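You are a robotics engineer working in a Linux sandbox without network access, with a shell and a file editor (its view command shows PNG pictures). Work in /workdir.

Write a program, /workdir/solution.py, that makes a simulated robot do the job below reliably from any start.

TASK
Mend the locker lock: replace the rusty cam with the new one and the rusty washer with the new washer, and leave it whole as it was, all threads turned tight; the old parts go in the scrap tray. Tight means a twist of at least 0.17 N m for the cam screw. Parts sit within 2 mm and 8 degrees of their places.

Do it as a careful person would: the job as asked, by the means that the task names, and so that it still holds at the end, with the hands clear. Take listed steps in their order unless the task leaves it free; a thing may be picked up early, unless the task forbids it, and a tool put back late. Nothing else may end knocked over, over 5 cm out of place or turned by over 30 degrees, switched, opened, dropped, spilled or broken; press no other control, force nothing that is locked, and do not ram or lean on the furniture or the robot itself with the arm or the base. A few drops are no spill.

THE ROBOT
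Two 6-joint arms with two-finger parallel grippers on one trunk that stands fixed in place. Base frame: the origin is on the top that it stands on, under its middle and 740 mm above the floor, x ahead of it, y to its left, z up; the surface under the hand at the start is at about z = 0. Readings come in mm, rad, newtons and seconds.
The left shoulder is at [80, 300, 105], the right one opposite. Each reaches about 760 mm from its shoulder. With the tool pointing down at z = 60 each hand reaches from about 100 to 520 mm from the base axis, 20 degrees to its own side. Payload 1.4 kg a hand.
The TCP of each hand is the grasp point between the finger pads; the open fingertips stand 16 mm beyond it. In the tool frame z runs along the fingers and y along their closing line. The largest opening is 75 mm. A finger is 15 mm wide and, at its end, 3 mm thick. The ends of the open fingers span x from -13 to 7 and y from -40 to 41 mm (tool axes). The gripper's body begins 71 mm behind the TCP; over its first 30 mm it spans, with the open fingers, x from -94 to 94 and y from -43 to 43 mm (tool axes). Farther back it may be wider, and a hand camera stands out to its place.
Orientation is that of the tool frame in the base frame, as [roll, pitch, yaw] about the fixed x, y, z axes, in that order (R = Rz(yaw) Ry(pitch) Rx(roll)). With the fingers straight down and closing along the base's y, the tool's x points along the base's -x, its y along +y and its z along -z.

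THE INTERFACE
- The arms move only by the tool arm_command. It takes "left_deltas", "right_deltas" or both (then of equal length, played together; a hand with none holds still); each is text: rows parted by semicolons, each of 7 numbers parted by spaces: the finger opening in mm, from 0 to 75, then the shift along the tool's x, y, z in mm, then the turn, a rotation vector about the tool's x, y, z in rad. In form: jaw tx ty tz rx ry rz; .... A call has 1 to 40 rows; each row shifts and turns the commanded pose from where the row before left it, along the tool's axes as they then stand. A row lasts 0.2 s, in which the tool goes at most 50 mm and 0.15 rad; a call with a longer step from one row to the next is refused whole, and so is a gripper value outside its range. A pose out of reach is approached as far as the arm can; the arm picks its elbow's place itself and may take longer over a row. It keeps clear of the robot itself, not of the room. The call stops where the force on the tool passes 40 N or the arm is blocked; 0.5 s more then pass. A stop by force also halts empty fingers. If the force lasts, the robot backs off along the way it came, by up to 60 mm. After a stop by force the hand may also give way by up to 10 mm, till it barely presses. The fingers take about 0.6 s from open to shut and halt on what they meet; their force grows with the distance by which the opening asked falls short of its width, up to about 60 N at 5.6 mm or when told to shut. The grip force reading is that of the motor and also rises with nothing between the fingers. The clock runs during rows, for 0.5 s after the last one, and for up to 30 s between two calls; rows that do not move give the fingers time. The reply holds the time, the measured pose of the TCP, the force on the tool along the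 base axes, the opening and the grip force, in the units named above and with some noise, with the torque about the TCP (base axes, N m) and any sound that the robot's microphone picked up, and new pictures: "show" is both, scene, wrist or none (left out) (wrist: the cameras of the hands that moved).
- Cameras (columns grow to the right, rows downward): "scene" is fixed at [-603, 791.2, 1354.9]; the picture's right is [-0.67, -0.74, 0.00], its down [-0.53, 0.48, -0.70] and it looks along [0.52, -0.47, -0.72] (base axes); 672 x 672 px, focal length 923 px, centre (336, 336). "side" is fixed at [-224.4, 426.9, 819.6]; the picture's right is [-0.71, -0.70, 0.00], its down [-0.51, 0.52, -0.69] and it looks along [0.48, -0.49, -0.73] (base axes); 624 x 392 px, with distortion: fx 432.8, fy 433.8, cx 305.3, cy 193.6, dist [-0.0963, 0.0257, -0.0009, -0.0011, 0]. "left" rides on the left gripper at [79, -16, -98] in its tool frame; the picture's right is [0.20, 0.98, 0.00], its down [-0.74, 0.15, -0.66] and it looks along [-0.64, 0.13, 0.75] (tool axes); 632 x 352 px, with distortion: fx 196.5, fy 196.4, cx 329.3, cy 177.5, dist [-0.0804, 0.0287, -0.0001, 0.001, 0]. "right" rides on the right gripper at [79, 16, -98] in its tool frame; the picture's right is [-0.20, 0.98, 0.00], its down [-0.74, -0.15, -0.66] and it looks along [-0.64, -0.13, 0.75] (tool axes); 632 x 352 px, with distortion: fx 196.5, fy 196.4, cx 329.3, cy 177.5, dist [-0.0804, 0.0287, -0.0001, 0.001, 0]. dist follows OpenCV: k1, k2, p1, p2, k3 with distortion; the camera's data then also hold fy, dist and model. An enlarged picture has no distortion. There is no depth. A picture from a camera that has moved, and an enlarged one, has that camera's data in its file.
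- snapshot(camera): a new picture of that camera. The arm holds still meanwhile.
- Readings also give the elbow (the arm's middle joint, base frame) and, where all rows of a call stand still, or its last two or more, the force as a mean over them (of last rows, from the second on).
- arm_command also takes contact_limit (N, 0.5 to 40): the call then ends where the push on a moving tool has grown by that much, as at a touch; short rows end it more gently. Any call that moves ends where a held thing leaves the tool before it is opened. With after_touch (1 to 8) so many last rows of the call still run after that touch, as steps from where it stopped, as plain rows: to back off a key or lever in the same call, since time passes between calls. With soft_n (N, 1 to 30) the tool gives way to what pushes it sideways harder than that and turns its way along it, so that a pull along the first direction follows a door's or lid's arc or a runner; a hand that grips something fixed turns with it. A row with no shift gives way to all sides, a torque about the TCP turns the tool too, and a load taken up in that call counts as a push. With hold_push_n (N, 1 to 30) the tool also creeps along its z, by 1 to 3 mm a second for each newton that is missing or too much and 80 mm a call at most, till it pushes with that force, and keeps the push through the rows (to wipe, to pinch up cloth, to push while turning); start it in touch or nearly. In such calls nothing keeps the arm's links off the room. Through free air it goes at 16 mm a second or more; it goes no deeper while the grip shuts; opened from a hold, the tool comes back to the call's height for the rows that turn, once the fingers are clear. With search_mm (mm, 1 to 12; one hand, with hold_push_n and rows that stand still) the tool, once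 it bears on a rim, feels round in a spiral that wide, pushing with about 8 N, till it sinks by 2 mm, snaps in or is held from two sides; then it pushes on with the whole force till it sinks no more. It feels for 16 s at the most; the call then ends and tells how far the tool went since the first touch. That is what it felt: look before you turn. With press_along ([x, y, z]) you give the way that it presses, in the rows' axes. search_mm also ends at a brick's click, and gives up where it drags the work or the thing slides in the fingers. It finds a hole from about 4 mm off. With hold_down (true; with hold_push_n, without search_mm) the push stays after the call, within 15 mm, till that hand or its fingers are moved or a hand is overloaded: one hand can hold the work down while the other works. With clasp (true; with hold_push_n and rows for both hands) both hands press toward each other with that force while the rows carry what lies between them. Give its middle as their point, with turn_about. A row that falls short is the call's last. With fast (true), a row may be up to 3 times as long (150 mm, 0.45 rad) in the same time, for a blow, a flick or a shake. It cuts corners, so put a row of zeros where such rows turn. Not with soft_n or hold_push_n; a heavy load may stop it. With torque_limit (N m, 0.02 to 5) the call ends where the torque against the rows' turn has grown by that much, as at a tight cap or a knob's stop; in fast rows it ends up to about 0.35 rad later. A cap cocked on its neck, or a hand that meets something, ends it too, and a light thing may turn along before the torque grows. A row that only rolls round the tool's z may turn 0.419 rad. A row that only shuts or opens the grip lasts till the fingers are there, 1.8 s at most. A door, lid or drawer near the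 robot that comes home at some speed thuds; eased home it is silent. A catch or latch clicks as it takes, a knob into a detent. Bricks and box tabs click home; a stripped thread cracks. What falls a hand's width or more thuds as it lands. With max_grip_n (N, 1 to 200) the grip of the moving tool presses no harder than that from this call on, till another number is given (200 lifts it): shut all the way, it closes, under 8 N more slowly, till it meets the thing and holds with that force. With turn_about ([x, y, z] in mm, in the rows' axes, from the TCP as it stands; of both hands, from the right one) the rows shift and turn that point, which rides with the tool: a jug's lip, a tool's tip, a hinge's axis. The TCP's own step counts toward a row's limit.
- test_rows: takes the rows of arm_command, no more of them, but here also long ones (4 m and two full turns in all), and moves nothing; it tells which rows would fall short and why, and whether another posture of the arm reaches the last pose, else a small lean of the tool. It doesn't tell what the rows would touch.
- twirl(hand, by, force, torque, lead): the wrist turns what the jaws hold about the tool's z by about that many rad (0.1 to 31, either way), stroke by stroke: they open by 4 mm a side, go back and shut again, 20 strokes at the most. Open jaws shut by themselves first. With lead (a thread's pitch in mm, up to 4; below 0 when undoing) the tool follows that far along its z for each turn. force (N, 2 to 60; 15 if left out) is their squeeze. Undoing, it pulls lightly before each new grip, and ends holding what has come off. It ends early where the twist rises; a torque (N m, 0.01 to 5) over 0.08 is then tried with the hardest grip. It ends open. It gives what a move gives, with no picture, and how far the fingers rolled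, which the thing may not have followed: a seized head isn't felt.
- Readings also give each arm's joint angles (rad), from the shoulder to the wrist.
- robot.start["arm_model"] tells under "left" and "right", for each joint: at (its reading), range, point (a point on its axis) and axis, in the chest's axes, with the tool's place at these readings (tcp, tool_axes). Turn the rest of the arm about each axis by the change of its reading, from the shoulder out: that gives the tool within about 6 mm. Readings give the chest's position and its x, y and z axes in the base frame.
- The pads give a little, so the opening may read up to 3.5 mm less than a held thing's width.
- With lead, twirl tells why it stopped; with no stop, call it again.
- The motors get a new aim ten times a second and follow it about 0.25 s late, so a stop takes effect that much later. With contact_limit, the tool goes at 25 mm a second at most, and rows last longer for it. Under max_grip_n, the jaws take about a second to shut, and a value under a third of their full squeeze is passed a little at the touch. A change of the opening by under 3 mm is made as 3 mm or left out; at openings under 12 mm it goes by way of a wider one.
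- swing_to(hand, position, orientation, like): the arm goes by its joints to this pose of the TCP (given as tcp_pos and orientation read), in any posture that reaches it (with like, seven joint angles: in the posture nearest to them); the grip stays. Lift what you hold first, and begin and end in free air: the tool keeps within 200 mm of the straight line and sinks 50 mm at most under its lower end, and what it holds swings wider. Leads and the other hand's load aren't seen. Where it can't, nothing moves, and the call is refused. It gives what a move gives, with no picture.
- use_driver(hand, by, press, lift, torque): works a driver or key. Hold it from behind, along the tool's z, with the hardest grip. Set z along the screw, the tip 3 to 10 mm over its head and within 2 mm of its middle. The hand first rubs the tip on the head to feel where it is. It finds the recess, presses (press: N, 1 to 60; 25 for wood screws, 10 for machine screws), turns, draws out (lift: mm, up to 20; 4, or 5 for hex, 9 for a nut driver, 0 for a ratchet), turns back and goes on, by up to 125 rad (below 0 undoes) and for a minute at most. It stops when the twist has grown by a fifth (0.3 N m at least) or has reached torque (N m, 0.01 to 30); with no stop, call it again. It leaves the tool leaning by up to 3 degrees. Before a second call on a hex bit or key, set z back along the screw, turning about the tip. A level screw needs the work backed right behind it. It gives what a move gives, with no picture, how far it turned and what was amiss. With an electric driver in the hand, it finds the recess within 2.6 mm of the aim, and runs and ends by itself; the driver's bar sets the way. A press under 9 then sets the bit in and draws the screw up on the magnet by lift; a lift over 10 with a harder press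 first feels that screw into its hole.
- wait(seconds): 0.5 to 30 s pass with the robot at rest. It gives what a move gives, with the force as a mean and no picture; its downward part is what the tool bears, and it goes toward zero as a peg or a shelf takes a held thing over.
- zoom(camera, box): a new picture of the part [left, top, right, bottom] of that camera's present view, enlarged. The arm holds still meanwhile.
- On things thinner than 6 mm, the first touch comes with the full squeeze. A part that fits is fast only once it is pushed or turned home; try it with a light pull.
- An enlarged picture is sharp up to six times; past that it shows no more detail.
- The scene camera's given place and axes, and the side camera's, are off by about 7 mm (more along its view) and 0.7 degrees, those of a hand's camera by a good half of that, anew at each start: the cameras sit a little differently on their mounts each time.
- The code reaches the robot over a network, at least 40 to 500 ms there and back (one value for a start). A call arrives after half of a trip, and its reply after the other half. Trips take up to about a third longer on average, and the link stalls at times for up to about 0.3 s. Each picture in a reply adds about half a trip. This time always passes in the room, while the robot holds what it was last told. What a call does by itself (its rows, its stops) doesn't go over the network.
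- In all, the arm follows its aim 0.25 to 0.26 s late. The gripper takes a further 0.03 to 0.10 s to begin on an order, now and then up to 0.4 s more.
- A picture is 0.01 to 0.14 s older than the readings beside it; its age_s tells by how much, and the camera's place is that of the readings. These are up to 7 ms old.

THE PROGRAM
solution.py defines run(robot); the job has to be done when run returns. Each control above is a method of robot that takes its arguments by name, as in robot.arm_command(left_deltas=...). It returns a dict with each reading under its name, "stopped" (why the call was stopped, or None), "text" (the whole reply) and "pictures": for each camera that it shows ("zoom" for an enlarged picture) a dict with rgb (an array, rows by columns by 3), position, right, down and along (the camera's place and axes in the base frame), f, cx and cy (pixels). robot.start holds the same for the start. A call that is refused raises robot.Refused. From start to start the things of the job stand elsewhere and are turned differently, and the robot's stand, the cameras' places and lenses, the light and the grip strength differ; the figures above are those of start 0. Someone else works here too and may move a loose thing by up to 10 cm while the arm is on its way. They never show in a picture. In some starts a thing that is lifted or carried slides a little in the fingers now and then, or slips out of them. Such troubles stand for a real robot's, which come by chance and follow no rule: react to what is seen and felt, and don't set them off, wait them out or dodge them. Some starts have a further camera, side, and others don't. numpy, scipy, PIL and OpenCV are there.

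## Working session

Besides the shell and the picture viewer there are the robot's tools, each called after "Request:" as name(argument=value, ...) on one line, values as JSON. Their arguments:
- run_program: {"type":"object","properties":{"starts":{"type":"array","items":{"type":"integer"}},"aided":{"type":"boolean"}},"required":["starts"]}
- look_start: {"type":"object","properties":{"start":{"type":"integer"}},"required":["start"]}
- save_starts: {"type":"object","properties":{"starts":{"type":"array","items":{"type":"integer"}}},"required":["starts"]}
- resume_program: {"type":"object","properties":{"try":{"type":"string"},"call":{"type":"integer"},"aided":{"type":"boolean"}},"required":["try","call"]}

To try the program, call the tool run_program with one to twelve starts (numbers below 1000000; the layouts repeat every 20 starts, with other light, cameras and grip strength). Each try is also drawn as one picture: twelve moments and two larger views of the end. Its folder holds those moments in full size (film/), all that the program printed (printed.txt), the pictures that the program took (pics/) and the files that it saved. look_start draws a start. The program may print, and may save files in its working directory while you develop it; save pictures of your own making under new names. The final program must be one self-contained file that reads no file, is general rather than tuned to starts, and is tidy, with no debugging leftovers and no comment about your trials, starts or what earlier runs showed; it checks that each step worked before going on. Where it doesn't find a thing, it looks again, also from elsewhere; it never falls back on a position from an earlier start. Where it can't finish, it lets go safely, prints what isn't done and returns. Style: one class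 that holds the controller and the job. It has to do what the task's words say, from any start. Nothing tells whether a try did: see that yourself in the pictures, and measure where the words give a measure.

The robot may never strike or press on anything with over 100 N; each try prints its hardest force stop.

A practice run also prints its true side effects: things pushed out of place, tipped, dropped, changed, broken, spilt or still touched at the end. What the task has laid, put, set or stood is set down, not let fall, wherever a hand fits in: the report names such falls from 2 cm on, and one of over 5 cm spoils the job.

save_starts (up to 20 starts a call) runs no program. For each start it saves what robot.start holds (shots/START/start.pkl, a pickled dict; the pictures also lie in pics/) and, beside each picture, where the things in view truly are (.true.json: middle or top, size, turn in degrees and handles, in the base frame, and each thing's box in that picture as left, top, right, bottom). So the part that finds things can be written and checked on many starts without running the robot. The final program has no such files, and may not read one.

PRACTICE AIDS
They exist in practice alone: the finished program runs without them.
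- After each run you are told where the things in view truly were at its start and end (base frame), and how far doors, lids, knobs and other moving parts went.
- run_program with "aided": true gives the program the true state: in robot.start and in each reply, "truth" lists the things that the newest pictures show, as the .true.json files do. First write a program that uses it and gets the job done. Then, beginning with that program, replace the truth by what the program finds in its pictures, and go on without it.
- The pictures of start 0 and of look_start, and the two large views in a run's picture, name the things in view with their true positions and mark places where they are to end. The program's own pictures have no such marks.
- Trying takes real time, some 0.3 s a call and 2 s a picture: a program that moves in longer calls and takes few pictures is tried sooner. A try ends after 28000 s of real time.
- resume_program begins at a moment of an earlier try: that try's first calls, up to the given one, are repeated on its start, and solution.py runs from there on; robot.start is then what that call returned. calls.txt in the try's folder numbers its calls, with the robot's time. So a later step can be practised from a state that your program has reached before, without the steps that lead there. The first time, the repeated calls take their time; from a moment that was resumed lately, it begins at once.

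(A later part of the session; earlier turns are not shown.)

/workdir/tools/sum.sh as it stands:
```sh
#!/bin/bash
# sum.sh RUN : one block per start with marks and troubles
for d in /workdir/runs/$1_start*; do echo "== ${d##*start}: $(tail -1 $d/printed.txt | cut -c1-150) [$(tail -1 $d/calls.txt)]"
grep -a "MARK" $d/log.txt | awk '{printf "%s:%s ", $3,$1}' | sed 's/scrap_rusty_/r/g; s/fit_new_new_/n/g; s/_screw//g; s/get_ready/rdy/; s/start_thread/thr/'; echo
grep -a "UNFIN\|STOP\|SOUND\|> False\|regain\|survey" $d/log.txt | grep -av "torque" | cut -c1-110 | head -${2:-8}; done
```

Request:
run_program(starts=[140,141,143,144,145,146,147,149,153,156,157,159])

```text
start 140: the program ran to its end; ended at 1104 s after 561 calls; force stops 0; side effects: none; picture: runs/069_start140/film.png
truly, at the start (base frame, mm): new washer middle [183.0, 151.0, 2.0], turned -78.0 degrees; new cam middle [188.0, 63.0, 18.0], turned -114.0 degrees; cam screw middle [300.0, -90.0, 57.0], turned -90.0 degrees; rusty cam middle [300.0, -79.0, 58.0], turned -90.0 degrees; rusty washer middle [300.0, -90.0, 55.0], turned -90.0 degrees; scrap tray top [270.0, 260.0, 4.0], turned -98.0 degrees; red scrap tray middle [270.0, 260.0, 15.0], turned -98.0 degrees; leaflet middle [602.0, -145.0, 133.0], turned -87.0 degrees; cross screwdriver middle [338.0, 6.0, 15.0], turned -78.0 degrees; spares board middle [197.0, 21.0, 10.0], turned -114.0 degrees
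truly, at the end (base frame, mm): new washer middle [300.0, -90.0, 55.0], turned -92.0 degrees; new cam middle [301.0, -80.0, 58.0], turned -96.0 degrees; cam screw middle [300.0, -90.0, 57.0], turned 73.0 degrees; rusty cam middle [266.0, 281.0, 6.0], turned -4.0 degrees; rusty washer middle [265.0, 241.0, 6.0], turned -14.0 degrees; scrap tray top [271.0, 260.0, 4.0], turned -98.0 degrees; red scrap tray middle [271.0, 260.0, 15.0], turned -98.0 degrees; leaflet middle [602.0, -145.0, 133.0], turned -87.0 degrees; cross screwdriver middle [338.0, 6.0, 15.0], turned -78.0 degrees; spares board middle [197.0, 21.0, 10.0], turned -114.0 degrees
Done: the lock is mended and the old parts are in the tray.

start 141: the program ran to its end; ended at 1132 s after 480 calls; force stops 0; side effects: none; picture: runs/069_start141/film.png
truly, at the start (base frame, mm): new washer middle [225.0, -40.0, 2.0], turned 34.0 degrees; new cam middle [197.0, 133.0, 18.0], turned -108.0 degrees; cam screw middle [300.0, -90.0, 57.0], turned -90.0 degrees; rusty cam middle [300.0, -79.0, 58.0], turned -90.0 degrees; rusty washer middle [300.0, -90.0, 55.0], turned -90.0 degrees; scrap tray top [379.0, 275.0, 4.0], turned -86.0 degrees; red scrap tray middle [379.0, 275.0, 15.0], turned -86.0 degrees; cross screwdriver middle [390.0, 47.0, 15.0], turned -97.0 degrees; spares board middle [210.0, 92.0, 10.0], turned -108.0 degrees; leaflet middle [609.0, -64.0, 133.0], turned -84.0 degrees
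truly, at the end (base frame, mm): new washer middle [300.0, -90.0, 55.0], turned 89.0 degrees; new cam middle [300.0, -79.0, 58.0], turned -92.0 degrees; cam screw middle [300.0, -90.0, 57.0], turned 66.0 degrees; rusty cam middle [377.0, 296.0, 6.0], turned 4.0 degrees; rusty washer middle [384.0, 254.0, 6.0], turned -4.0 degrees; scrap tray top [379.0, 275.0, 4.0], turned -86.0 degrees; red scrap tray middle [379.0, 275.0, 15.0], turned -86.0 degrees; cross screwdriver middle [390.0, 47.0, 15.0], turned -97.0 degrees; spares board middle [210.0, 92.0, 10.0], turned -108.0 degrees; leaflet middle [609.0, -64.0, 133.0], turned -84.0 degrees
Done: the lock is mended and the old parts are in the tray.

start 143: the program ran to its end; ended at 886 s after 485 calls; force stops 0; side effects: none; picture: runs/069_start143/film.png
truly, at the start (base frame, mm): new washer middle [187.0, 101.0, 2.0], turned -68.0 degrees; new cam middle [268.0, 174.0, 18.0], turned -98.0 degrees; cam screw middle [300.0, -40.0, 57.0], turned -90.0 degrees; rusty cam middle [300.0, -29.0, 58.0], turned -90.0 degrees; rusty washer middle [300.0, -40.0, 55.0], turned -90.0 degrees; scrap tray top [301.0, 326.0, 4.0], turned -69.0 degrees; red scrap tray middle [301.0, 326.0, 15.0], turned -69.0 degrees; leaflet middle [574.0, -256.0, 133.0], turned -97.0 degrees; spares board middle [288.0, 137.0, 10.0], turned -98.0 degrees; cross screwdriver middle [383.0, 75.0, 15.0], turned -89.0 degrees
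truly, at the end (base frame, mm): new washer middle [300.0, -40.0, 55.0], turned -89.0 degrees; new cam middle [300.0, -30.0, 58.0], turned -90.0 degrees; cam screw middle [300.0, -40.0, 57.0], turned 68.0 degrees; rusty cam middle [289.0, 347.0, 6.0], turned 12.0 degrees; rusty washer middle [312.0, 313.0, 6.0], turned 2.0 degrees; scrap tray top [301.0, 326.0, 4.0], turned -69.0 degrees; red scrap tray middle [301.0, 326.0, 15.0], turned -69.0 degrees; leaflet middle [574.0, -256.0, 133.0], turned -97.0 degrees; spares board middle [288.0, 137.0, 10.0], turned -98.0 degrees; cross screwdriver middle [383.0, 75.0, 15.0], turned -89.0 degrees
Done: the lock is mended and the old parts are in the tray.

start 144: the program ran to its end; ended at 950 s after 507 calls; force stops 0; side effects: none; picture: runs/069_start144/film.png
truly, at the start (base frame, mm): new washer middle [191.0, -63.0, 2.0], turned -55.0 degrees; new cam middle [267.0, -26.0, 18.0], turned -88.0 degrees; cam screw middle [300.0, -190.0, 57.0], turned -90.0 degrees; rusty cam middle [300.0, -179.0, 58.0], turned -90.0 degrees; rusty washer middle [300.0, -190.0, 55.0], turned -90.0 degrees; scrap tray top [188.0, 152.0, 4.0], turned -64.0 degrees; leaflet middle [614.0, -304.0, 133.0], turned -94.0 degrees; cross screwdriver middle [429.0, -93.0, 15.0], turned -90.0 degrees; red scrap tray middle [188.0, 152.0, 15.0], turned -64.0 degrees; spares board middle [293.0, -60.0, 10.0], turned -88.0 degrees
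truly, at the end (base frame, mm): new washer middle [300.0, -190.0, 55.0], turned -91.0 degrees; new cam middle [301.0, -179.0, 58.0], turned -92.0 degrees; cam screw middle [300.0, -190.0, 57.0], turned -37.0 degrees; rusty cam middle [183.0, 146.0, 6.0], turned -104.0 degrees; rusty washer middle [192.0, 123.0, 8.0], turned -17.0 degrees; scrap tray top [185.0, 153.0, 4.0], turned -64.0 degrees; leaflet middle [614.0, -304.0, 133.0], turned -94.0 degrees; red scrap tray middle [185.0, 153.0, 15.0], turned -64.0 degrees; cross screwdriver middle [429.0, -93.0, 15.0], turned -90.0 degrees; spares board middle [293.0, -60.0, 10.0], turned -88.0 degrees
Done: the lock is mended and the old parts are in the tray.

start 145: the program ran to its end; ended at 1011 s after 476 calls; force stops 0; side effects: none; picture: runs/069_start145/film.png
truly, at the start (base frame, mm): new washer middle [218.0, 0.0, 10.0], turned 21.0 degrees; new cam middle [175.0, -29.0, 18.0], turned -62.0 degrees; cam screw middle [300.0, -190.0, 57.0], turned -90.0 degrees; rusty cam middle [300.0, -179.0, 58.0], turned -90.0 degrees; rusty washer middle [300.0, -190.0, 55.0], turned -90.0 degrees; scrap tray top [235.0, 135.0, 4.0], turned -110.0 degrees; leaflet middle [578.0, -308.0, 133.0], turned -103.0 degrees; red scrap tray middle [235.0, 135.0, 15.0], turned -110.0 degrees; cross screwdriver middle [371.0, -60.0, 15.0], turned -81.0 degrees; spares board middle [213.0, -48.0, 10.0], turned -62.0 degrees
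truly, at the end (base frame, mm): new washer middle [300.0, -190.0, 55.0], turned -93.0 degrees; new cam middle [301.0, -179.0, 58.0], turned -94.0 degrees; cam screw middle [300.0, -190.0, 57.0], turned 70.0 degrees; rusty cam middle [228.0, 133.0, 6.0], turned -111.0 degrees; rusty washer middle [225.0, 118.0, 9.0], turned -21.0 degrees; scrap tray top [234.0, 135.0, 4.0], turned -110.0 degrees; leaflet middle [578.0, -308.0, 133.0], turned -103.0 degrees; red scrap tray middle [234.0, 135.0, 15.0], turned -110.0 degrees; cross screwdriver middle [371.0, -60.0, 15.0], turned -81.0 degrees; spares board middle [213.0, -49.0, 10.0], turned -62.0 degrees
Done: the lock is mended and the old parts are in the tray.

start 146: the program ran to its end; ended at 863 s after 463 calls; force stops 0; side effects: none; picture: runs/069_start146/film.png
truly, at the start (base frame, mm): new washer middle [198.0, -160.0, 8.0], turned -116.0 degrees; new cam middle [133.0, -71.0, 18.0], turned -60.0 degrees; cam screw middle [300.0, -190.0, 57.0], turned -90.0 degrees; rusty cam middle [300.0, -179.0, 58.0], turned -90.0 degrees; rusty washer middle [300.0, -190.0, 55.0], turned -90.0 degrees; scrap tray top [216.0, 159.0, 4.0], turned -103.0 degrees; leaflet middle [567.0, -186.0, 133.0], turned -89.0 degrees; red scrap tray middle [216.0, 159.0, 15.0], turned -103.0 degrees; cross screwdriver middle [320.0, -43.0, 15.0], turned -69.0 degrees; spares board middle [172.0, -89.0, 10.0], turned -60.0 degrees
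truly, at the end (base frame, mm): new washer middle [300.0, -190.0, 55.0], turned -90.0 degrees; new cam middle [300.0, -179.0, 58.0], turned -90.0 degrees; cam screw middle [300.0, -190.0, 57.0], turned -3.0 degrees; rusty cam middle [214.0, 157.0, 6.0], turned -111.0 degrees; rusty washer middle [211.0, 135.0, 8.0], turned -22.0 degrees; scrap tray top [216.0, 159.0, 4.0], turned -103.0 degrees; leaflet middle [567.0, -186.0, 133.0], turned -89.0 degrees; red scrap tray middle [216.0, 159.0, 15.0], turned -103.0 degrees; spares board middle [173.0, -88.0, 10.0], turned -60.0 degrees; cross screwdriver middle [320.0, -43.0, 15.0], turned -69.0 degrees
Done: the lock is mended and the old parts are in the tray.

start 147: the program ran to its end; ended at 935 s after 526 calls; force stops 0; side effects: none; picture: runs/069_start147/film.png
truly, at the start (base frame, mm): new washer middle [89.0, -18.0, 6.0], turned 128.0 degrees; new cam middle [141.0, 71.0, 18.0], turned -99.0 degrees; cam screw middle [300.0, -90.0, 57.0], turned -90.0 degrees; rusty cam middle [300.0, -79.0, 58.0], turned -90.0 degrees; rusty washer middle [300.0, -90.0, 55.0], turned -90.0 degrees; scrap tray top [304.0, 294.0, 4.0], turned -64.0 degrees; red scrap tray middle [304.0, 294.0, 15.0], turned -64.0 degrees; leaflet middle [575.0, -173.0, 133.0], turned -84.0 degrees; cross screwdriver middle [349.0, 16.0, 15.0], turned -98.0 degrees; spares board middle [160.0, 33.0, 10.0], turned -99.0 degrees
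truly, at the end (base frame, mm): new washer middle [300.0, -90.0, 55.0], turned -90.0 degrees; new cam middle [301.0, -79.0, 58.0], turned -93.0 degrees; cam screw middle [300.0, -90.0, 57.0], turned 61.0 degrees; rusty cam middle [293.0, 317.0, 6.0], turned -1.0 degrees; rusty washer middle [318.0, 278.0, 6.0], turned -54.0 degrees; scrap tray top [304.0, 294.0, 4.0], turned -64.0 degrees; red scrap tray middle [304.0, 294.0, 15.0], turned -64.0 degrees; leaflet middle [575.0, -173.0, 133.0], turned -84.0 degrees; cross screwdriver middle [349.0, 16.0, 15.0], turned -98.0 degrees; spares board middle [158.0, 29.0, 10.0], turned -100.0 degrees
Done: the lock is mended and the old parts are in the tray.

start 149: the program ran to its end; ended at 959 s after 467 calls; force stops 0; side effects: none; picture: runs/069_start149/film.png
truly, at the start (base frame, mm): new washer middle [193.0, -1.0, 2.0], turned -106.0 degrees; new cam middle [227.0, 140.0, 18.0], turned -88.0 degrees; cam screw middle [300.0, -90.0, 57.0], turned -90.0 degrees; rusty cam middle [300.0, -79.0, 58.0], turned -90.0 degrees; rusty washer middle [300.0, -90.0, 55.0], turned -90.0 degrees; scrap tray top [313.0, 278.0, 4.0], turned -55.0 degrees; red scrap tray middle [313.0, 278.0, 15.0], turned -55.0 degrees; spares board middle [253.0, 107.0, 10.0], turned -88.0 degrees; cross screwdriver middle [369.0, 20.0, 15.0], turned -101.0 degrees; leaflet middle [583.0, -67.0, 133.0], turned -85.0 degrees
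truly, at the end (base frame, mm): new washer middle [300.0, -90.0, 55.0], turned -92.0 degrees; new cam middle [301.0, -80.0, 58.0], turned -93.0 degrees; cam screw middle [300.0, -90.0, 57.0], turned 72.0 degrees; rusty cam middle [294.0, 296.0, 6.0], turned 0.0 degrees; scrap tray top [313.0, 278.0, 4.0], turned -55.0 degrees; red scrap tray middle [313.0, 278.0, 15.0], turned -55.0 degrees; spares board middle [253.0, 107.0, 10.0], turned -88.0 degrees; cross screwdriver middle [369.0, 20.0, 15.0], turned -101.0 degrees; leaflet middle [583.0, -67.0, 133.0], turned -85.0 degrees
Done: the lock is mended and the old parts are in the tray.

start 153: the program ran to its end; ended at 929 s after 573 calls; force stops 0; side effects: none; picture: runs/069_start153/film.png
truly, at the start (base frame, mm): new washer middle [170.0, -255.0, 2.0], turned 65.0 degrees; new cam middle [184.0, -113.0, 18.0], turned -127.0 degrees; cam screw middle [300.0, -190.0, 57.0], turned -90.0 degrees; rusty cam middle [300.0, -179.0, 58.0], turned -90.0 degrees; rusty washer middle [300.0, -190.0, 55.0], turned -90.0 degrees; scrap tray top [174.0, 87.0, 4.0], turned -71.0 degrees; leaflet middle [569.0, -174.0, 133.0], turned -89.0 degrees; spares board middle [183.0, -156.0, 10.0], turned -127.0 degrees; cross screwdriver middle [323.0, -44.0, 15.0], turned -86.0 degrees; red scrap tray middle [174.0, 87.0, 15.0], turned -71.0 degrees
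truly, at the end (base frame, mm): new washer middle [300.0, -190.0, 55.0], turned -4.0 degrees; new cam middle [301.0, -179.0, 58.0], turned -93.0 degrees; cam screw middle [300.0, -190.0, 57.0], turned -85.0 degrees; rusty cam middle [173.0, 71.0, 6.0], turned -110.0 degrees; rusty washer middle [162.0, 100.0, 7.0], turned 23.0 degrees; scrap tray top [171.0, 86.0, 4.0], turned -71.0 degrees; leaflet middle [569.0, -174.0, 133.0], turned -89.0 degrees; spares board middle [183.0, -156.0, 10.0], turned -127.0 degrees; red scrap tray middle [171.0, 86.0, 15.0], turned -71.0 degrees; cross screwdriver middle [323.0, -44.0, 15.0], turned -86.0 degrees
Done: the lock is mended and the old parts are in the tray.

start 156: the program ran to its end; ended at 828 s after 419 calls; force stops 0; side effects: none; picture: runs/069_start156/film.png
truly, at the start (base frame, mm): new washer middle [129.0, 21.0, 2.0], turned 78.0 degrees; new cam middle [169.0, -2.0, 18.0], turned -108.0 degrees; cam screw middle [300.0, -190.0, 57.0], turned -90.0 degrees; rusty cam middle [300.0, -179.0, 58.0], turned -90.0 degrees; rusty washer middle [300.0, -190.0, 55.0], turned -90.0 degrees; scrap tray top [235.0, 169.0, 4.0], turned -108.0 degrees; leaflet middle [578.0, -400.0, 133.0], turned -81.0 degrees; red scrap tray middle [235.0, 169.0, 15.0], turned -108.0 degrees; cross screwdriver middle [397.0, 5.0, 15.0], turned -59.0 degrees; spares board middle [182.0, -42.0, 10.0], turned -108.0 degrees
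truly, at the end (base frame, mm): new washer middle [300.0, -190.0, 55.0], turned -4.0 degrees; new cam middle [300.0, -179.0, 58.0], turned -93.0 degrees; cam screw middle [300.0, -190.0, 57.0], turned -26.0 degrees; rusty cam middle [226.0, 147.0, 6.0], turned -110.0 degrees; rusty washer middle [233.0, 162.0, 9.0], turned -21.0 degrees; scrap tray top [235.0, 169.0, 4.0], turned -108.0 degrees; leaflet middle [578.0, -400.0, 133.0], turned -81.0 degrees; red scrap tray middle [235.0, 169.0, 15.0], turned -108.0 degrees; cross screwdriver middle [397.0, 5.0, 15.0], turned -59.0 degrees; spares board middle [182.0, -42.0, 10.0], turned -108.0 degrees
Done: the lock is mended and the old parts are in the tray.

start 157: the program ran to its end; ended at 874 s after 423 calls; force stops 0; side effects: none; picture: runs/069_start157/film.png
truly, at the start (base frame, mm): new washer middle [289.0, 125.0, 10.0], turned -119.0 degrees; new cam middle [230.0, 170.0, 18.0], turned -124.0 degrees; cam screw middle [300.0, -40.0, 57.0], turned -90.0 degrees; rusty cam middle [300.0, -29.0, 58.0], turned -90.0 degrees; rusty washer middle [300.0, -40.0, 55.0], turned -90.0 degrees; scrap tray top [410.0, 313.0, 4.0], turned -110.0 degrees; red scrap tray middle [410.0, 313.0, 15.0], turned -110.0 degrees; cross screwdriver middle [370.0, 115.0, 15.0], turned -89.0 degrees; leaflet middle [554.0, -127.0, 133.0], turned -86.0 degrees; spares board middle [232.0, 127.0, 10.0], turned -124.0 degrees
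truly, at the end (base frame, mm): new washer middle [300.0, -40.0, 55.0], turned 179.0 degrees; new cam middle [300.0, -29.0, 58.0], turned -92.0 degrees; cam screw middle [300.0, -40.0, 57.0], turned 71.0 degrees; rusty cam middle [417.0, 334.0, 6.0], turned 2.0 degrees; rusty washer middle [406.0, 296.0, 6.0], turned -4.0 degrees; scrap tray top [410.0, 313.0, 4.0], turned -110.0 degrees; red scrap tray middle [410.0, 313.0, 15.0], turned -110.0 degrees; cross screwdriver middle [370.0, 115.0, 15.0], turned -89.0 degrees; spares board middle [232.0, 127.0, 10.0], turned -124.0 degrees; leaflet middle [554.0, -127.0, 133.0], turned -86.0 degrees
Done: the lock is mended and the old parts are in the tray.

start 159: the program ran to its end; ended at 1313 s after 784 calls; force stops 0; side effects: none; picture: runs/069_start159/film.png
truly, at the start (base frame, mm): new washer middle [194.0, -96.0, 2.0], turned -67.0 degrees; new cam middle [183.0, 70.0, 18.0], turned -58.0 degrees; cam screw middle [300.0, -90.0, 57.0], turned -90.0 degrees; rusty cam middle [300.0, -79.0, 58.0], turned -90.0 degrees; rusty washer middle [300.0, -90.0, 55.0], turned -90.0 degrees; scrap tray top [273.0, 267.0, 4.0], turned -101.0 degrees; red scrap tray middle [273.0, 267.0, 15.0], turned -101.0 degrees; leaflet middle [594.0, -134.0, 133.0], turned -99.0 degrees; cross screwdriver middle [343.0, 36.0, 15.0], turned -94.0 degrees; spares board middle [223.0, 54.0, 10.0], turned -58.0 degrees
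truly, at the end (base frame, mm): new washer middle [300.0, -90.0, 55.0], turned -92.0 degrees; new cam middle [301.0, -79.0, 58.0], turned -94.0 degrees; cam screw middle [300.0, -90.0, 57.0], turned -42.0 degrees; rusty cam middle [275.0, 293.0, 6.0], turned -2.0 degrees; rusty washer middle [274.0, 252.0, 6.0], turned -13.0 degrees; scrap tray top [273.0, 267.0, 4.0], turned -101.0 degrees; red scrap tray middle [273.0, 267.0, 15.0], turned -101.0 degrees; leaflet middle [594.0, -134.0, 133.0], turned -99.0 degrees; cross screwdriver middle [343.0, 36.0, 15.0], turned -94.0 degrees; spares board middle [224.0, 55.0, 10.0], turned -58.0 degrees
Done: the lock is mended and the old parts are in the tray.
```

```bash
cd /workdir; tools/sum.sh 069 12; for s in 140 145 159 146; do echo == $s; grep -a "twist\|tighten\|press_home\|screw height" runs/069_start$s/log.txt | tail -14 | cut -c1-140; done
```

```text
== 140: Done: the lock is mended and the old parts are in the tray. [561 1103.4 s arm_command]
rdy:59 unscrew:165 rcam:200 rwasher:228 nwasher:305 ncam:390 thr:437 
47 survey ['.', 'right'] ->  w 60.0 60.0 t 82.0
== 141: Done: the lock is mended and the old parts are in the tray. [480 1131.8 s arm_command]
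rdy:30 unscrew:118 rcam:156 rwasher:182 nwasher:245 park:299 ncam:339 take:361 thr:382 
18 survey ['.', 'right'] ->  w 60.0 60.0 t 31.0
137 STOP stopped in row 3 (left hand): the held thing left the tool; the commanded pose is now the measured on
271 STOP stopped in row 4 (left hand): the held thing left the tool; the commanded pose is now the measured on
276 pick ['.', 'new cam'] -> False w 38.0 8.7 t 636.7
== 143: Done: the lock is mended and the old parts are in the tray. [485 885.5 s arm_command]
rdy:34 unscrew:141 rcam:167 rwasher:196 nwasher:248 ncam:338 take:363 thr:396 
22 survey ['.', 'right'] ->  w 60.1 60.1 t 28.2
271 pick ['.', 'new cam'] -> False w 38.0 8.8 t 480.6
340 STOP stopped in row 6 (right hand): the held thing left the tool; the commanded pose is now the measured o
340 SOUND heard: thud
345 lower_screw ['.', '.', np.float64(152.64)] -> False w 56.9 0.0 t 583.5
== 144: Done: the lock is mended and the old parts are in the tray. [507 950.2 s arm_command]
rdy:26 unscrew:135 park:158 rcam:189 rwasher:216 nwasher:279 ncam:345 take:365 thr:388 
440 pinch_head ['.', np.float64(127.56)] -> False w 60.0 24.0 t 807.8
471 pinch_head ['.', np.float64(82.56)] -> False w 60.0 24.0 t 876.5
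== 145: Done: the lock is mended and the old parts are in the tray. [476 1010.9 s arm_command]
rdy:26 unscrew:122 park:155 rcam:187 rwasher:220 nwasher:276 ncam:330 take:349 thr:370 
58 STOP stopped in row 3 (right hand): the held thing left the tool; the commanded pose is now the measured on
== 146: Done: the lock is mended and the old parts are in the tray. [463 862.6 s arm_command]
rdy:30 unscrew:121 park:149 rcam:179 rwasher:206 nwasher:258 ncam:325 take:345 thr:370 
== 147: Done: the lock is mended and the old parts are in the tray. [526 935.4 s arm_command]
rdy:40 unscrew:134 rcam:163 rwasher:194 park:259 nwasher:350 ncam:391 take:411 thr:431 
28 survey ['.', 'right'] ->  w 60.1 60.1 t 33.9
276 SOUND right hand out of reach, approached as far as the arm can: row 1 (row 1: the arm would meet the robo
285 seat ['right'] -> False w 41.6 30.7 t 490.5
298 regain ['right', 'new washer'] ->  w 41.6 59.8 t 512.0
== 149: Done: the lock is mended and the old parts are in the tray. [467 958.9 s arm_command]
rdy:30 unscrew:129 rcam:163 rwasher:196 nwasher:269 ncam:331 thr:355 
18 survey ['.', 'right'] ->  w 60.2 60.2 t 26.1
== 153: Done: the lock is mended and the old parts are in the tray. [573 929.0 s arm_command]
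rdy:30 unscrew:123 park:155 rcam:190 rwasher:232 nwasher:302 ncam:363 take:417 thr:470 
396 pinch_head ['.', np.float64(99.69)] -> False w 60.0 23.6 t 593.2
== 156: Done: the lock is mended and the old parts are in the tray. [419 827.6 s arm_command]
rdy:27 unscrew:121 park:147 rcam:176 rwasher:203 nwasher:243 ncam:277 take:297 thr:318 
== 157: Done: the lock is mended and the old parts are in the tray. [423 874.1 s arm_command]
rdy:45 unscrew:149 rcam:175 rwasher:207 nwasher:253 ncam:299 thr:320 
32 survey ['.', 'right'] ->  w 59.9 59.9 t 48.2
== 159: Done: the lock is mended and the old parts are in the tray. [784 1312.9 s arm_command]
rdy:29 unscrew:303 rcam:337 rwasher:371 park:459 nwasher:524 ncam:572 take:600 thr:628 
36 STOP stopped in row 3 (right hand): the held thing left the tool; the commanded pose is now the measured on
47 STOP stopped in row 4 (right hand): the held thing left the tool; the commanded pose is now the measured on
74 STOP stopped in row 18 (right hand): the held thing left the tool; the commanded pose is now the measured o
83 STOP stopped in row 4 (right hand): the held thing left the tool; the commanded pose is now the measured on
109 STOP stopped in row 6 (right hand): the held thing left the tool; the commanded pose is now the measured o
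128 STOP stopped in row 3 (right hand): the held thing left the tool; the commanded pose is now the measured o
144 STOP stopped in row 9 (right hand): the held thing left the tool; the commanded pose is now the measured o
154 STOP stopped in row 3 (right hand): the held thing left the tool; the commanded pose is now the measured o
162 STOP stopped in row 7 (right hand): the held thing left the tool; the commanded pose is now the measured o
177 STOP stopped in row 3 (right hand): the held thing left the tool; the commanded pose is now the measured o
186 STOP stopped in row 10 (right hand): the held thing left the tool; the commanded pose is now the measured 
196 STOP stopped in row 3 (right hand): the held thing left the tool; the commanded pose is now the measured o
== 140
514   twist -210 {'pull': -2, 'torque_limit': 0.1} did -208.1 rise -1.2 w 9.5 0.02 60.2 
517   screw height -0.04 []
525   twist 45 {} did 42.5 rise 0.3 w 9.1 -0.04 60.2 
528   twist -210 {'pull': -2, 'torque_limit': 0.1} did -131.2 rise -1.0 w 8.7 0.01 60.2 RESISTED
531   screw height -0.25 []
534   twist 45 {} did 42.3 rise 0.6 w 9.5 -0.04 60.2 
535   twist -73 {'pull': -3, 'step': 2, 'torque_limit': 0.22} did -70.9 rise -0.6 w 9.5 0.15 59.5 
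538   screw height 0.04 []
543   twist 45 {} did 42.5 rise 0.6 w 9.5 -0.07 60.0 
544   twist -73 {'pull': -3, 'step': 2, 'torque_limit': 0.2} did -70.4 rise -0.5 w 9.5 0.17 59.9 
547   screw height 0.17 []
551   twist 45 {} did 42.5 rise 1.1 w 8.7 -0.05 59.8 
554   twist -73 {'pull': -3, 'step': 2, 'torque_limit': 0.18} did -38.6 rise -0.7 w 8.7 0.03 60.1 RESISTED
555 tighten [] -> True w 35.7 23.9 t 1093.0
== 145
417   twist -210 {'pull': -2, 'torque_limit': 0.1} did -208.3 rise 0.5 w 8.8 0.03 54.8 
420   screw height 1.96 []
425   twist -210 {'pull': -2, 'torque_limit': 0.1} did -207.2 rise 0.7 w 9.0 0.01 54.1 
428   screw height 1.51 []
431   twist -210 {'pull': -2, 'torque_limit': 0.1} did -207.5 rise 0.4 w 9.0 0.07 53.6 
434   screw height 0.82 []
440   twist -210 {'pull': -2, 'torque_limit': 0.1} did -207.5 rise 0.6 w 9.0 0.03 53.6 
443   screw height -0.02 []
446   twist 45 {} did 42.4 rise 0.0 w 9.0 -0.07 53.6 
449   twist -210 {'pull': -2, 'torque_limit': 0.1} did -134.0 rise -0.4 w 9.4 -0.03 53.8 RESISTED
452   screw height 0.01 []
466   twist 45 {} did 42.5 rise 0.6 w 9.2 0.0 54.5 
469   twist -73 {'pull': -3, 'step': 2, 'torque_limit': 0.22} did -67.2 rise -0.8 w 8.8 0.03 54.2 RESISTED
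470 tighten [] -> True w 60.0 24.0 t 1000.1
== 159
736 tighten [] -> False w 39.0 23.7 t 1226.0
738   screw height -0.12 []
742   twist 45 {} did 42.7 rise -0.4 w 9.0 -0.09 54.5 
745   twist -210 {'pull': -2, 'torque_limit': 0.1} did -12.0 rise -0.1 w 9.3 0.04 53.9 RESISTED
748   screw height 0.22 []
756   twist 45 {} did 41.3 rise 0.1 w 9.0 -0.17 54.0 
757   twist -73 {'pull': -3, 'step': 2, 'torque_limit': 0.22} did -70.2 rise -0.8 w 8.8 0.11 53.7 
760   screw height 0.08 []
764   twist 45 {} did 41.3 rise 0.1 w 9.2 -0.19 54.1 
767   twist -73 {'pull': -3, 'step': 2, 'torque_limit': 0.2} did -11.6 rise -0.4 w 9.0 0.05 54.3 RESISTED
770   screw height 0.12 []
774   twist 45 {} did 41.4 rise 0.3 w 9.0 -0.16 54.1 
777   twist -73 {'pull': -3, 'step': 2, 'torque_limit': 0.18} did -68.5 rise -1.0 w 9.2 0.09 54.0 RESISTED
778 tighten [] -> True w 39.0 24.1 t 1303.2
== 146
415   screw height 1.53 []
419   twist -210 {'pull': -2, 'torque_limit': 0.1} did -207.7 rise 0.3 w 9.0 0.02 58.8 
422   screw height 0.85 []
425   twist -210 {'pull': -2, 'torque_limit': 0.1} did -208.1 rise 0.6 w 9.3 0.01 58.9 
428   screw height 0.36 []
433   twist 45 {} did 42.6 rise -0.3 w 9.0 -0.03 59.0 
434   twist -210 {'pull': -2, 'torque_limit': 0.1} did -207.8 rise 0.0 w 9.0 0.1 58.9 
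437   screw height 0.03 []
442   twist 45 {} did 43.3 rise 0.1 w 9.0 -0.04 59.1 
445   twist -210 {'pull': -2, 'torque_limit': 0.1} did -148.0 rise 0.1 w 9.0 0.06 58.8 RESISTED
448   screw height 0.39 []
453   twist 45 {} did 42.4 rise 0.5 w 9.0 -0.04 58.9 
456   twist -73 {'pull': -3, 'step': 2, 'torque_limit': 0.22} did -47.2 rise -0.2 w 9.0 0.06 58.8 RESISTED
457 tighten [] -> True w 60.2 24.0 t 854.0
```

View /workdir/runs/069_start149/film.png

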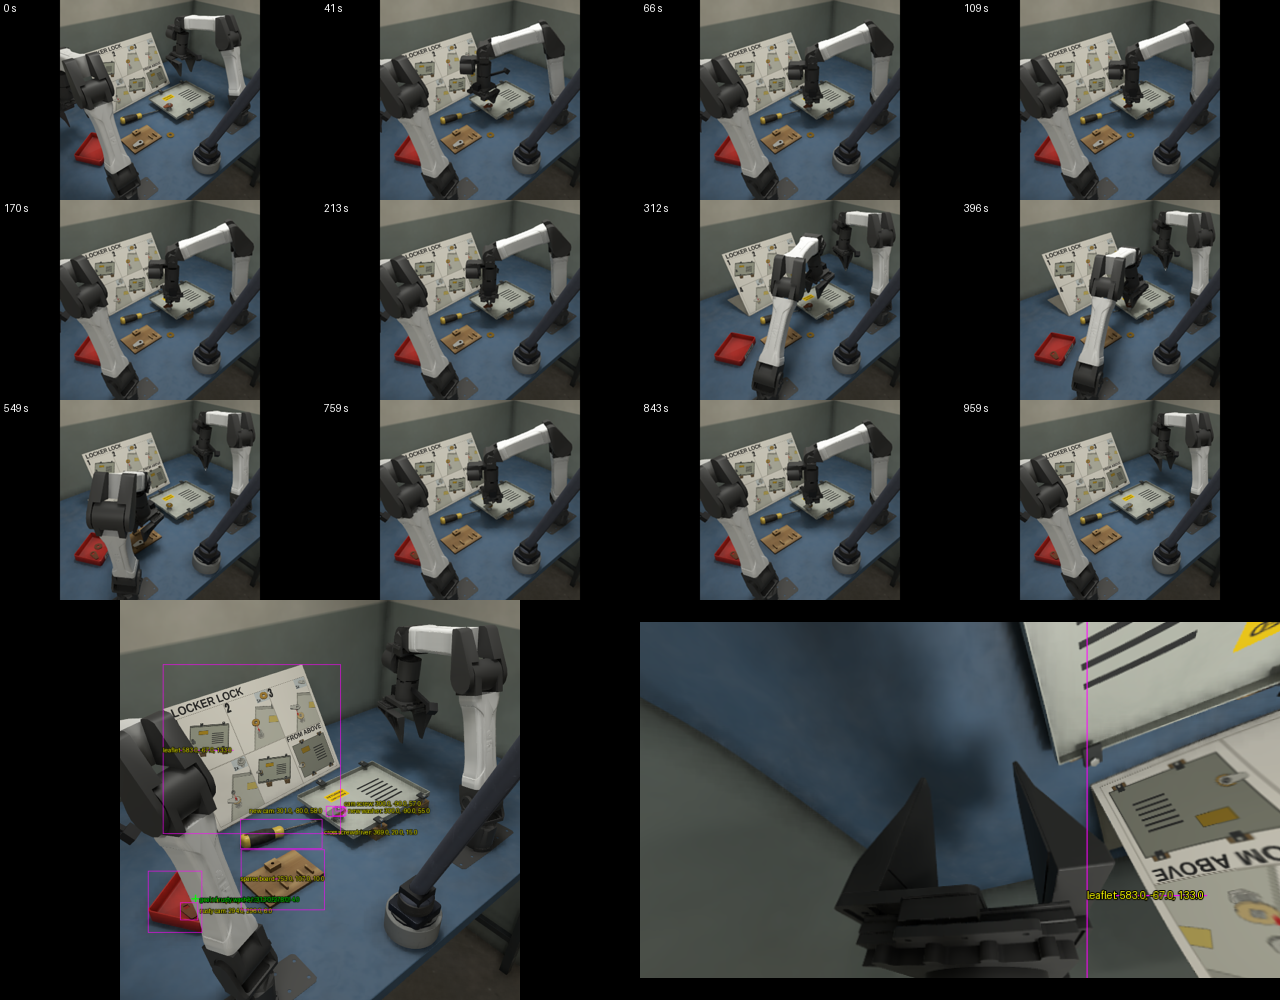

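```bash
cd /workdir; grep -a "twist\|tighten\|STOP\|pinch" runs/069_start159/log.txt | sed 's/np.float64//g; s/stopped in //; s/; the commanded.*//' | cut -c1-125 | awk '$1<130 || $1>270'
```

```text
35 pinch_head ['.', (-64.23)] -> True w 60.0 9.2 t 45.7
36 STOP row 3 (right hand): the held thing left the tool
38   twist 210 {'pull': 14} did 15.1 rise 14.2 w 0.0 0.0 41.8 
46 pinch_head ['.', (-64.23)] -> True w 60.0 9.2 t 57.9
47 STOP row 4 (right hand): the held thing left the tool
49   twist 210 {'pull': 14} did 21.7 rise 14.2 w 0.0 0.02 41.9 
57 pinch_head ['.', (-64.23)] -> True w 60.0 9.2 t 69.6
58   twist 210 {'pull': 14} did 208.2 rise 1.1 w 9.0 -0.07 53.8 
59   twist -15 {'pull': 8} did -13.1 rise -0.6 w 9.0 0.02 53.7 
65 pinch_head ['.', (-64.23)] -> True w 60.0 9.0 t 88.4
66   twist 210 {'pull': 14} did 208.2 rise 1.3 w 9.2 -0.03 53.6 
67   twist -15 {'pull': 8} did -12.9 rise -0.6 w 9.2 0.07 54.6 
73 pinch_head ['.', (-64.23)] -> True w 60.0 9.3 t 107.4
74 STOP row 18 (right hand): the held thing left the tool
76   twist 210 {'pull': 14} did 124.7 rise 4.8 w 0.0 0.0 40.7 
82 pinch_head ['.', (-64.23)] -> True w 60.0 9.0 t 122.5
83 STOP row 4 (right hand): the held thing left the tool
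85   twist 210 {'pull': 14} did 23.7 rise 14.7 w 0.0 -0.01 42.0 
91 pinch_head ['.', (-64.23)] -> True w 60.0 9.0 t 132.9
92   twist 210 {'pull': 14} did 208.1 rise 1.0 w 9.2 -0.02 53.9 
93   twist -15 {'pull': 8} did -12.8 rise -0.5 w 9.2 0.03 54.2 
101 pinch_head ['.', (-64.23)] -> True w 60.0 9.2 t 154.2
102   twist 210 {'pull': 14} did 208.2 rise 1.3 w 9.2 -0.05 54.0 
103   twist -15 {'pull': 8} did -12.9 rise -0.5 w 9.2 0.04 53.7 
108 pinch_head ['.', (-64.23)] -> True w 60.0 9.0 t 172.0
109 STOP row 6 (right hand): the held thing left the tool
111   twist 210 {'pull': 14} did 38.3 rise 15.8 w 0.0 0.02 40.9 
116 pinch_head ['.', (-64.23)] -> True w 60.0 9.0 t 181.6
117   twist 210 {'pull': 14} did 209.0 rise 0.9 w 9.2 -0.05 53.9 
118   twist -15 {'pull': 8} did -13.2 rise -0.4 w 9.2 0.05 54.2 
127 pinch_head ['.', (-64.23)] -> True w 60.0 9.3 t 204.2
128 STOP row 3 (right hand): the held thing left the tool
271   twist -15 {'pull': 8} did -12.8 rise -0.4 w 9.2 0.07 53.5 
277 pinch_head ['.', (-64.23)] -> True w 60.0 9.3 t 408.1
278 STOP row 10 (right hand): the held thing left the tool
280   twist 210 {'pull': 14} did 63.3 rise 14.0 w 0.0 -0.04 40.3 
291 pinch_head ['.', (-64.23)] -> True w 60.0 9.2 t 426.2
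292 STOP row 9 (right hand): the held thing left the tool
294   twist 210 {'pull': 14} did 55.9 rise 13.8 w 0.0 0.0 42.1 
302 pinch_head ['.', (-64.23)] -> True w 60.0 9.0 t 440.4
303   twist 210 {'pull': 14} did 208.6 rise 10.5 w 9.0 -0.06 53.7 
422 STOP row 3 (left hand): the held thing left the tool
599 pinch_head ['.', (92.92)] -> True w 39.0 9.2 t 903.9
623   twist -210 {'pull': -9} did -208.0 rise -2.2 w 9.2 0.1 54.0 
635 pinch_head ['.', (145.77)] -> True w 39.0 9.0 t 961.0
636   twist -210 {'pull': -2, 'torque_limit': 0.1} did -208.1 rise -0.2 w 9.0 0.01 54.0 
642 pinch_head ['.', (145.77)] -> True w 39.0 9.2 t 982.5
643   twist -210 {'pull': -2, 'torque_limit': 0.1} did -208.6 rise -0.2 w 9.0 0.06 53.9 
649 pinch_head ['.', (145.77)] -> True w 39.0 9.3 t 1002.2
650   twist -210 {'pull': -2, 'torque_limit': 0.1} did -208.8 rise 0.3 w 9.3 0.03 53.3 
655 pinch_head ['.', (145.77)] -> True w 39.0 9.2 t 1020.6
656   twist -210 {'pull': -2, 'torque_limit': 0.1} did -208.9 rise 0.3 w 9.0 0.1 53.9 
668 pinch_head ['.', (145.77)] -> True w 39.0 9.0 t 1047.1
669   twist -210 {'pull': -2, 'torque_limit': 0.1} did -208.0 rise 0.1 w 9.0 0.07 53.9 
676 pinch_head ['.', (145.77)] -> True w 39.0 9.3 t 1067.3
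677   twist -210 {'pull': -2, 'torque_limit': 0.1} did -208.6 rise 0.1 w 9.3 0.03 54.7 
683 pinch_head ['.', (145.77)] -> True w 39.0 9.0 t 1088.0
684   twist -210 {'pull': -2, 'torque_limit': 0.1} did -208.7 rise 0.1 w 9.0 0.06 54.2 
690 pinch_head ['.', (145.77)] -> True w 39.0 9.2 t 1108.7
691   twist -210 {'pull': -2, 'torque_limit': 0.1} did -208.0 rise -0.1 w 9.0 0.06 54.1 
697 pinch_head ['.', (100.77)] -> True w 39.0 9.0 t 1127.5
698   twist 45 {} did 43.5 rise -0.1 w 9.0 -0.03 54.4 
699   twist -210 {'pull': -2, 'torque_limit': 0.1} did -208.0 rise -0.5 w 9.0 0.05 54.0 
705 pinch_head ['.', (100.77)] -> True w 39.0 9.2 t 1149.5
706   twist 45 {} did 43.0 rise -0.6 w 9.0 -0.05 54.1 
707 STOP row 26 (right hand): the torque grew by the amount asked
709   twist -210 {'pull': -2, 'torque_limit': 0.1} did -169.1 rise -0.2 w 9.0 -0.02 53.7 RESISTED
714 pinch_head ['.', (40.77)] -> True w 39.0 9.2 t 1167.4
715   twist 45 {} did 42.2 rise 0.3 w 9.0 -0.07 53.7 
716   twist -73 {'pull': -3, 'step': 2, 'torque_limit': 0.22} did -69.8 rise -0.8 w 9.2 0.21 54.4 
722 pinch_head ['.', (40.77)] -> True w 39.0 9.2 t 1187.5
723   twist 45 {} did 41.3 rise 0.3 w 9.2 -0.2 54.3 
724   twist -73 {'pull': -3, 'step': 2, 'torque_limit': 0.2} did -69.9 rise -0.8 w 8.8 0.21 53.9 
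733 pinch_head ['.', (40.77)] -> True w 39.0 9.2 t 1211.2
734   twist 45 {} did 41.1 rise 0.4 w 9.0 -0.21 54.1 
735   twist -73 {'pull': -3, 'step': 2, 'torque_limit': 0.18} did -70.0 rise -0.8 w 8.7 0.11 53.5 
736 tighten [] -> False w 39.0 23.7 t 1226.0
741 pinch_head ['.', (100.77)] -> True w 39.0 9.0 t 1233.3
742   twist 45 {} did 42.7 rise -0.4 w 9.0 -0.09 54.5 
743 STOP row 4 (right hand): the torque grew by the amount asked
745   twist -210 {'pull': -2, 'torque_limit': 0.1} did -12.0 rise -0.1 w 9.3 0.04 53.9 RESISTED
755 pinch_head ['.', (40.77)] -> True w 39.0 9.3 t 1252.0
756   twist 45 {} did 41.3 rise 0.1 w 9.0 -0.17 54.0 
757   twist -73 {'pull': -3, 'step': 2, 'torque_limit': 0.22} did -70.2 rise -0.8 w 8.8 0.11 53.7 
763 pinch_head ['.', (40.77)] -> True w 39.0 9.3 t 1272.5
764   twist 45 {} did 41.3 rise 0.1 w 9.2 -0.19 54.1 
765 STOP row 8 (right hand): the torque grew by the amount asked
767   twist -73 {'pull': -3, 'step': 2, 'torque_limit': 0.2} did -11.6 rise -0.4 w 9.0 0.05 54.3 RESISTED
773 pinch_head ['.', (40.77)] -> True w 39.0 9.2 t 1287.0
774   twist 45 {} did 41.4 rise 0.3 w 9.0 -0.16 54.1 
775 STOP row 37 (right hand): the torque grew by the amount asked
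777   twist -73 {'pull': -3, 'step': 2, 'torque_limit': 0.18} did -68.5 rise -1.0 w 9.2 0.09 54.0 RESISTED
778 tighten [] -> True w 39.0 24.1 t 1303.2
```

```bash
cd /workdir; for d in runs/069_start* runs/063_start* runs/062_start*; do echo "== $d $(grep -a 'twist 210' $d/log.txt | head -1 | cut -d'}' -f2)"; grep -a "twist" $d/log.txt | awk '/RESISTED/{f=1} f' | sed "s/{.*torque_limit': //; s/[{}]//g; s/  */ /g; s/ rise [-0-9.]*//; s/twist //; s/RESISTED/R/; s/did //" | awk '{ $1=""; printf "%s |", $0}' | cut -c1-330; echo; done
```

```text
== runs/069_start140  did 207.8 rise 1.8 w 9.1 -0.08 60.3 
 -210 0.1 -131.2 w 8.7 0.01 60.2 R | 45 42.3 w 9.5 -0.04 60.2 | -73 0.22 -70.9 w 9.5 0.15 59.5 | 45 42.5 w 9.5 -0.07 60.0 | -73 0.2 -70.4 w 9.5 0.17 59.9 | 45 42.5 w 8.7 -0.05 59.8 | -73 0.18 -38.6 w 8.7 0.03 60.1 R |

== runs/069_start141  did 207.9 rise 1.8 w 9.1 -0.06 54.8 
 -210 0.1 -161.9 w 9.1 -0.02 55.1 R | 45 42.5 w 8.7 -0.03 55.2 | -73 0.22 -45.0 w 9.1 0.01 55.0 R |

== runs/069_start143  did 208.1 rise 1.5 w 9.0 -0.07 60.2 
 -210 0.1 -134.1 w 8.8 -0.02 60.3 R | 45 42.3 w 8.8 -0.08 60.4 | -73 0.22 -44.8 w 9.0 -0.01 60.2 R |

== runs/069_start144  did 207.1 rise 1.2 w 8.9 -0.01 57.4 
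 -210 0.1 -144.9 w 9.1 0.02 58.5 R | 45 42.3 w 8.9 -0.1 58.5 | -73 0.22 -44.8 w 9.1 0.06 57.6 R |

== runs/069_start145  did 207.4 rise 2.9 w 8.8 -0.02 54.2 
 -210 0.1 -134.0 w 9.4 -0.03 53.8 R | 45 42.5 w 9.2 0.0 54.5 | -73 0.22 -67.2 w 8.8 0.03 54.2 R |

== runs/069_start146  did 207.9 rise 1.3 w 9.0 -0.06 58.7 
 -210 0.1 -148.0 w 9.0 0.06 58.8 R | 45 42.4 w 9.0 -0.04 58.9 | -73 0.22 -47.2 w 9.0 0.06 58.8 R |

== runs/069_start147  did 208.4 rise 1.0 w 9.1 -0.03 52.4 
 -210 0.1 -134.4 w 9.1 0.01 52.1 R | 45 42.6 w 9.4 -0.03 51.7 | -73 0.22 -51.4 w 9.1 0.04 51.9 R |

== runs/069_start149  did 207.9 rise 1.6 w 9.0 -0.03 50.1 
 -210 0.1 -152.4 w 9.3 0.0 50.3 R | 45 42.5 w 9.3 -0.05 50.4 | -73 0.22 -70.9 w 9.0 0.15 49.9 | 45 43.0 w 9.0 -0.06 50.4 | -73 0.2 -39.5 w 9.0 -0.01 49.7 R |

== runs/069_start153  did 207.3 rise 1.6 w 8.9 -0.05 58.7 
 -210 0.1 -136.9 w 8.9 -0.02 58.6 R | 45 42.8 w 9.0 -0.06 59.2 | -73 0.22 -70.4 w 9.0 0.16 58.8 | 45 42.0 w 8.9 -0.05 58.9 | -73 0.2 -41.0 w 8.9 0.08 59.2 R |

== runs/069_start156  did 208.6 rise 1.4 w 8.9 -0.03 51.9 
 -210 0.1 -168.9 w 8.9 0.04 52.1 R | 45 42.4 w 9.2 -0.04 51.9 | -73 0.22 -69.9 w 8.9 0.27 52.3 | 45 43.0 w 8.9 -0.04 52.4 | -73 0.2 -32.8 w 9.2 0.09 51.8 R |

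== runs/069_start157  did 207.7 rise 1.8 w 9.2 -0.03 50.0 
 -210 0.1 -160.9 w 9.4 -0.01 50.5 R | 45 43.3 w 8.8 -0.07 49.8 | -73 0.22 -46.0 w 9.2 0.06 50.4 R |

== runs/069_start159  did 15.1 rise 14.2 w 0.0 0.0 41.8 
 -210 0.1 -169.1 w 9.0 -0.02 53.7 R | 45 42.2 w 9.0 -0.07 53.7 | -73 0.22 -69.8 w 9.2 0.21 54.4 | 45 41.3 w 9.2 -0.2 54.3 | -73 0.2 -69.9 w 8.8 0.21 53.9 | 45 41.1 w 9.0 -0.21 54.1 | -73 0.18 -70.0 w 8.7 0.11 53.5 | 45 42.7 w 9.0 -0.09 54.5 | -210 0.1 -12.0 w 9.3 0.04 53.9 R | 45 41.3 w 9.0 -0.17 54.0 | -73 0.22 -70.2 w 8.8 0.11

== runs/063_start121  did 208.1 rise 1.2 w 9.0 -0.02 55.3 
 -210 0.1 -156.9 w 9.0 0.04 55.2 R | 45 42.5 w 8.8 -0.06 54.5 | -73 0.22 -49.3 w 8.8 0.06 54.8 R |

== runs/063_start122  did 207.1 rise 0.6 w 9.0 -0.05 53.1 
 -210 0.1 -100.9 w 9.0 0.03 53.3 R | 45 42.1 w 8.8 -0.06 52.7 | -73 0.22 -47.7 w 9.1 0.09 53.0 R |

== runs/063_start123  did 207.7 rise 0.6 w 9.0 -0.02 60.0 
 -210 0.1 -109.0 w 9.2 0.01 60.0 R | 45 42.5 w 9.5 -0.06 59.8 | -73 0.22 -70.2 w 9.5 0.16 60.5 | 45 42.1 w 9.5 -0.07 60.1 | -73 0.2 -41.5 w 9.0 0.02 59.6 R |

== runs/063_start125  did 207.4 rise 1.9 w 9.0 -0.06 54.0 
 -210 0.1 -173.8 w 9.0 -0.02 54.0 R | 45 42.7 w 9.0 -0.04 54.1 | -73 0.22 -52.8 w 9.0 0.07 54.4 R |

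== runs/063_start126  did 208.2 rise 1.6 w 8.9 -0.04 58.7 

== runs/063_start127  did 208.1 rise 1.5 w 8.9 -0.04 51.2 

== runs/063_start128  did 207.7 rise 2.5 w 9.0 -0.02 57.8 
 -210 0.1 -161.1 w 9.4 0.0 57.5 R | 45 42.0 w 9.0 -0.05 57.6 | -73 0.22 -41.6 w 9.0 0.05 57.8 R |

== runs/063_start131  did 207.5 rise 1.4 w 9.0 -0.07 56.8 
 -210 0.1 -129.3 w 9.0 -0.03 56.6 R | 45 42.2 w 9.0 -0.04 56.6 | -73 0.22 -42.3 w 9.0 0.06 57.1 R |

== runs/063_start133  did 206.8 rise 1.2 w 9.0 -0.06 59.2 
 -210 0.1 -96.3 w 9.0 0.01 58.6 R | 45 40.9 w 9.0 -0.25 58.9 | -73 0.22 -17.8 w 9.0 0.06 58.7 R | 45 41.0 w 9.0 -0.22 59.0 | -73 0.2 -16.8 w 9.0 0.02 58.4 R | 45 41.5 w 9.0 -0.22 58.9 | -73 0.18 -15.7 w 9.0 0.04 58.9 R | -210 0.1 -2.7 w 9.0 0.03 59.1 R | 45 40.8 w 9.0 -0.23 59.0 | -73 0.22 -15.8 w 9.0 0.04 59.0 R | 45 41.0 w 9.0

== runs/063_start139  did 207.7 rise 1.0 w 8.9 -0.05 54.5 
 -210 0.1 -135.6 w 8.9 -0.03 54.3 R | 45 42.1 w 8.9 -0.04 54.2 | -73 0.22 -47.4 w 8.9 0.05 53.9 R |

== runs/062_start101  did 208.2 rise 1.7 w 9.0 -0.06 55.2 

== runs/062_start102  did 207.1 rise 1.0 w 9.2 -0.04 53.0 
 -210 0.1 -130.1 w 9.2 -0.01 52.4 R | 45 42.5 w 9.2 -0.05 52.6 | -73 0.22 -65.0 w 8.9 0.02 53.0 R |

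== runs/062_start106  did 207.3 rise 1.5 w 8.8 -0.02 58.9 
 -210 0.1 -141.8 w 8.8 -0.02 59.1 R | 45 43.3 w 8.8 -0.04 59.3 | -73 0.22 -53.9 w 8.8 0.02 58.9 R |

== runs/062_start107  did 207.8 rise 2.4 w 8.8 -0.07 52.5 
 -210 0.1 -128.5 w 8.8 0.01 51.8 R | 45 42.7 w 9.2 -0.04 52.0 | -73 0.22 -70.9 w 9.0 0.09 51.9 | 45 42.3 w 9.4 -0.02 52.0 | -73 0.2 -38.6 w 9.0 0.04 52.2 R |

== runs/062_start111  did 207.9 rise 1.3 w 9.0 -0.03 56.6 
 -210 0.1 -119.7 w 9.5 -0.03 56.6 R | 45 42.4 w 9.0 -0.06 56.8 | -73 0.22 -48.0 w 9.0 0.04 56.9 R |

== runs/062_start113  did 207.6 rise 1.9 w 9.0 -0.08 59.0 
 -210 0.1 -158.3 w 9.0 0.02 58.9 R | 45 42.6 w 9.0 -0.04 59.2 | -73 0.22 -62.4 w 9.0 -0.02 58.7 R |

== runs/062_start118  did 207.9 rise 1.8 w 8.8 -0.04 59.7 
 -210 0.1 -131.7 w 8.8 0.01 58.9 R | 45 42.2 w 9.0 -0.06 59.5 | -73 0.22 -42.3 w 9.0 0.04 58.6 R |

== runs/062_start119  did 207.7 rise 0.8 w 9.0 -0.05 54.2 
```

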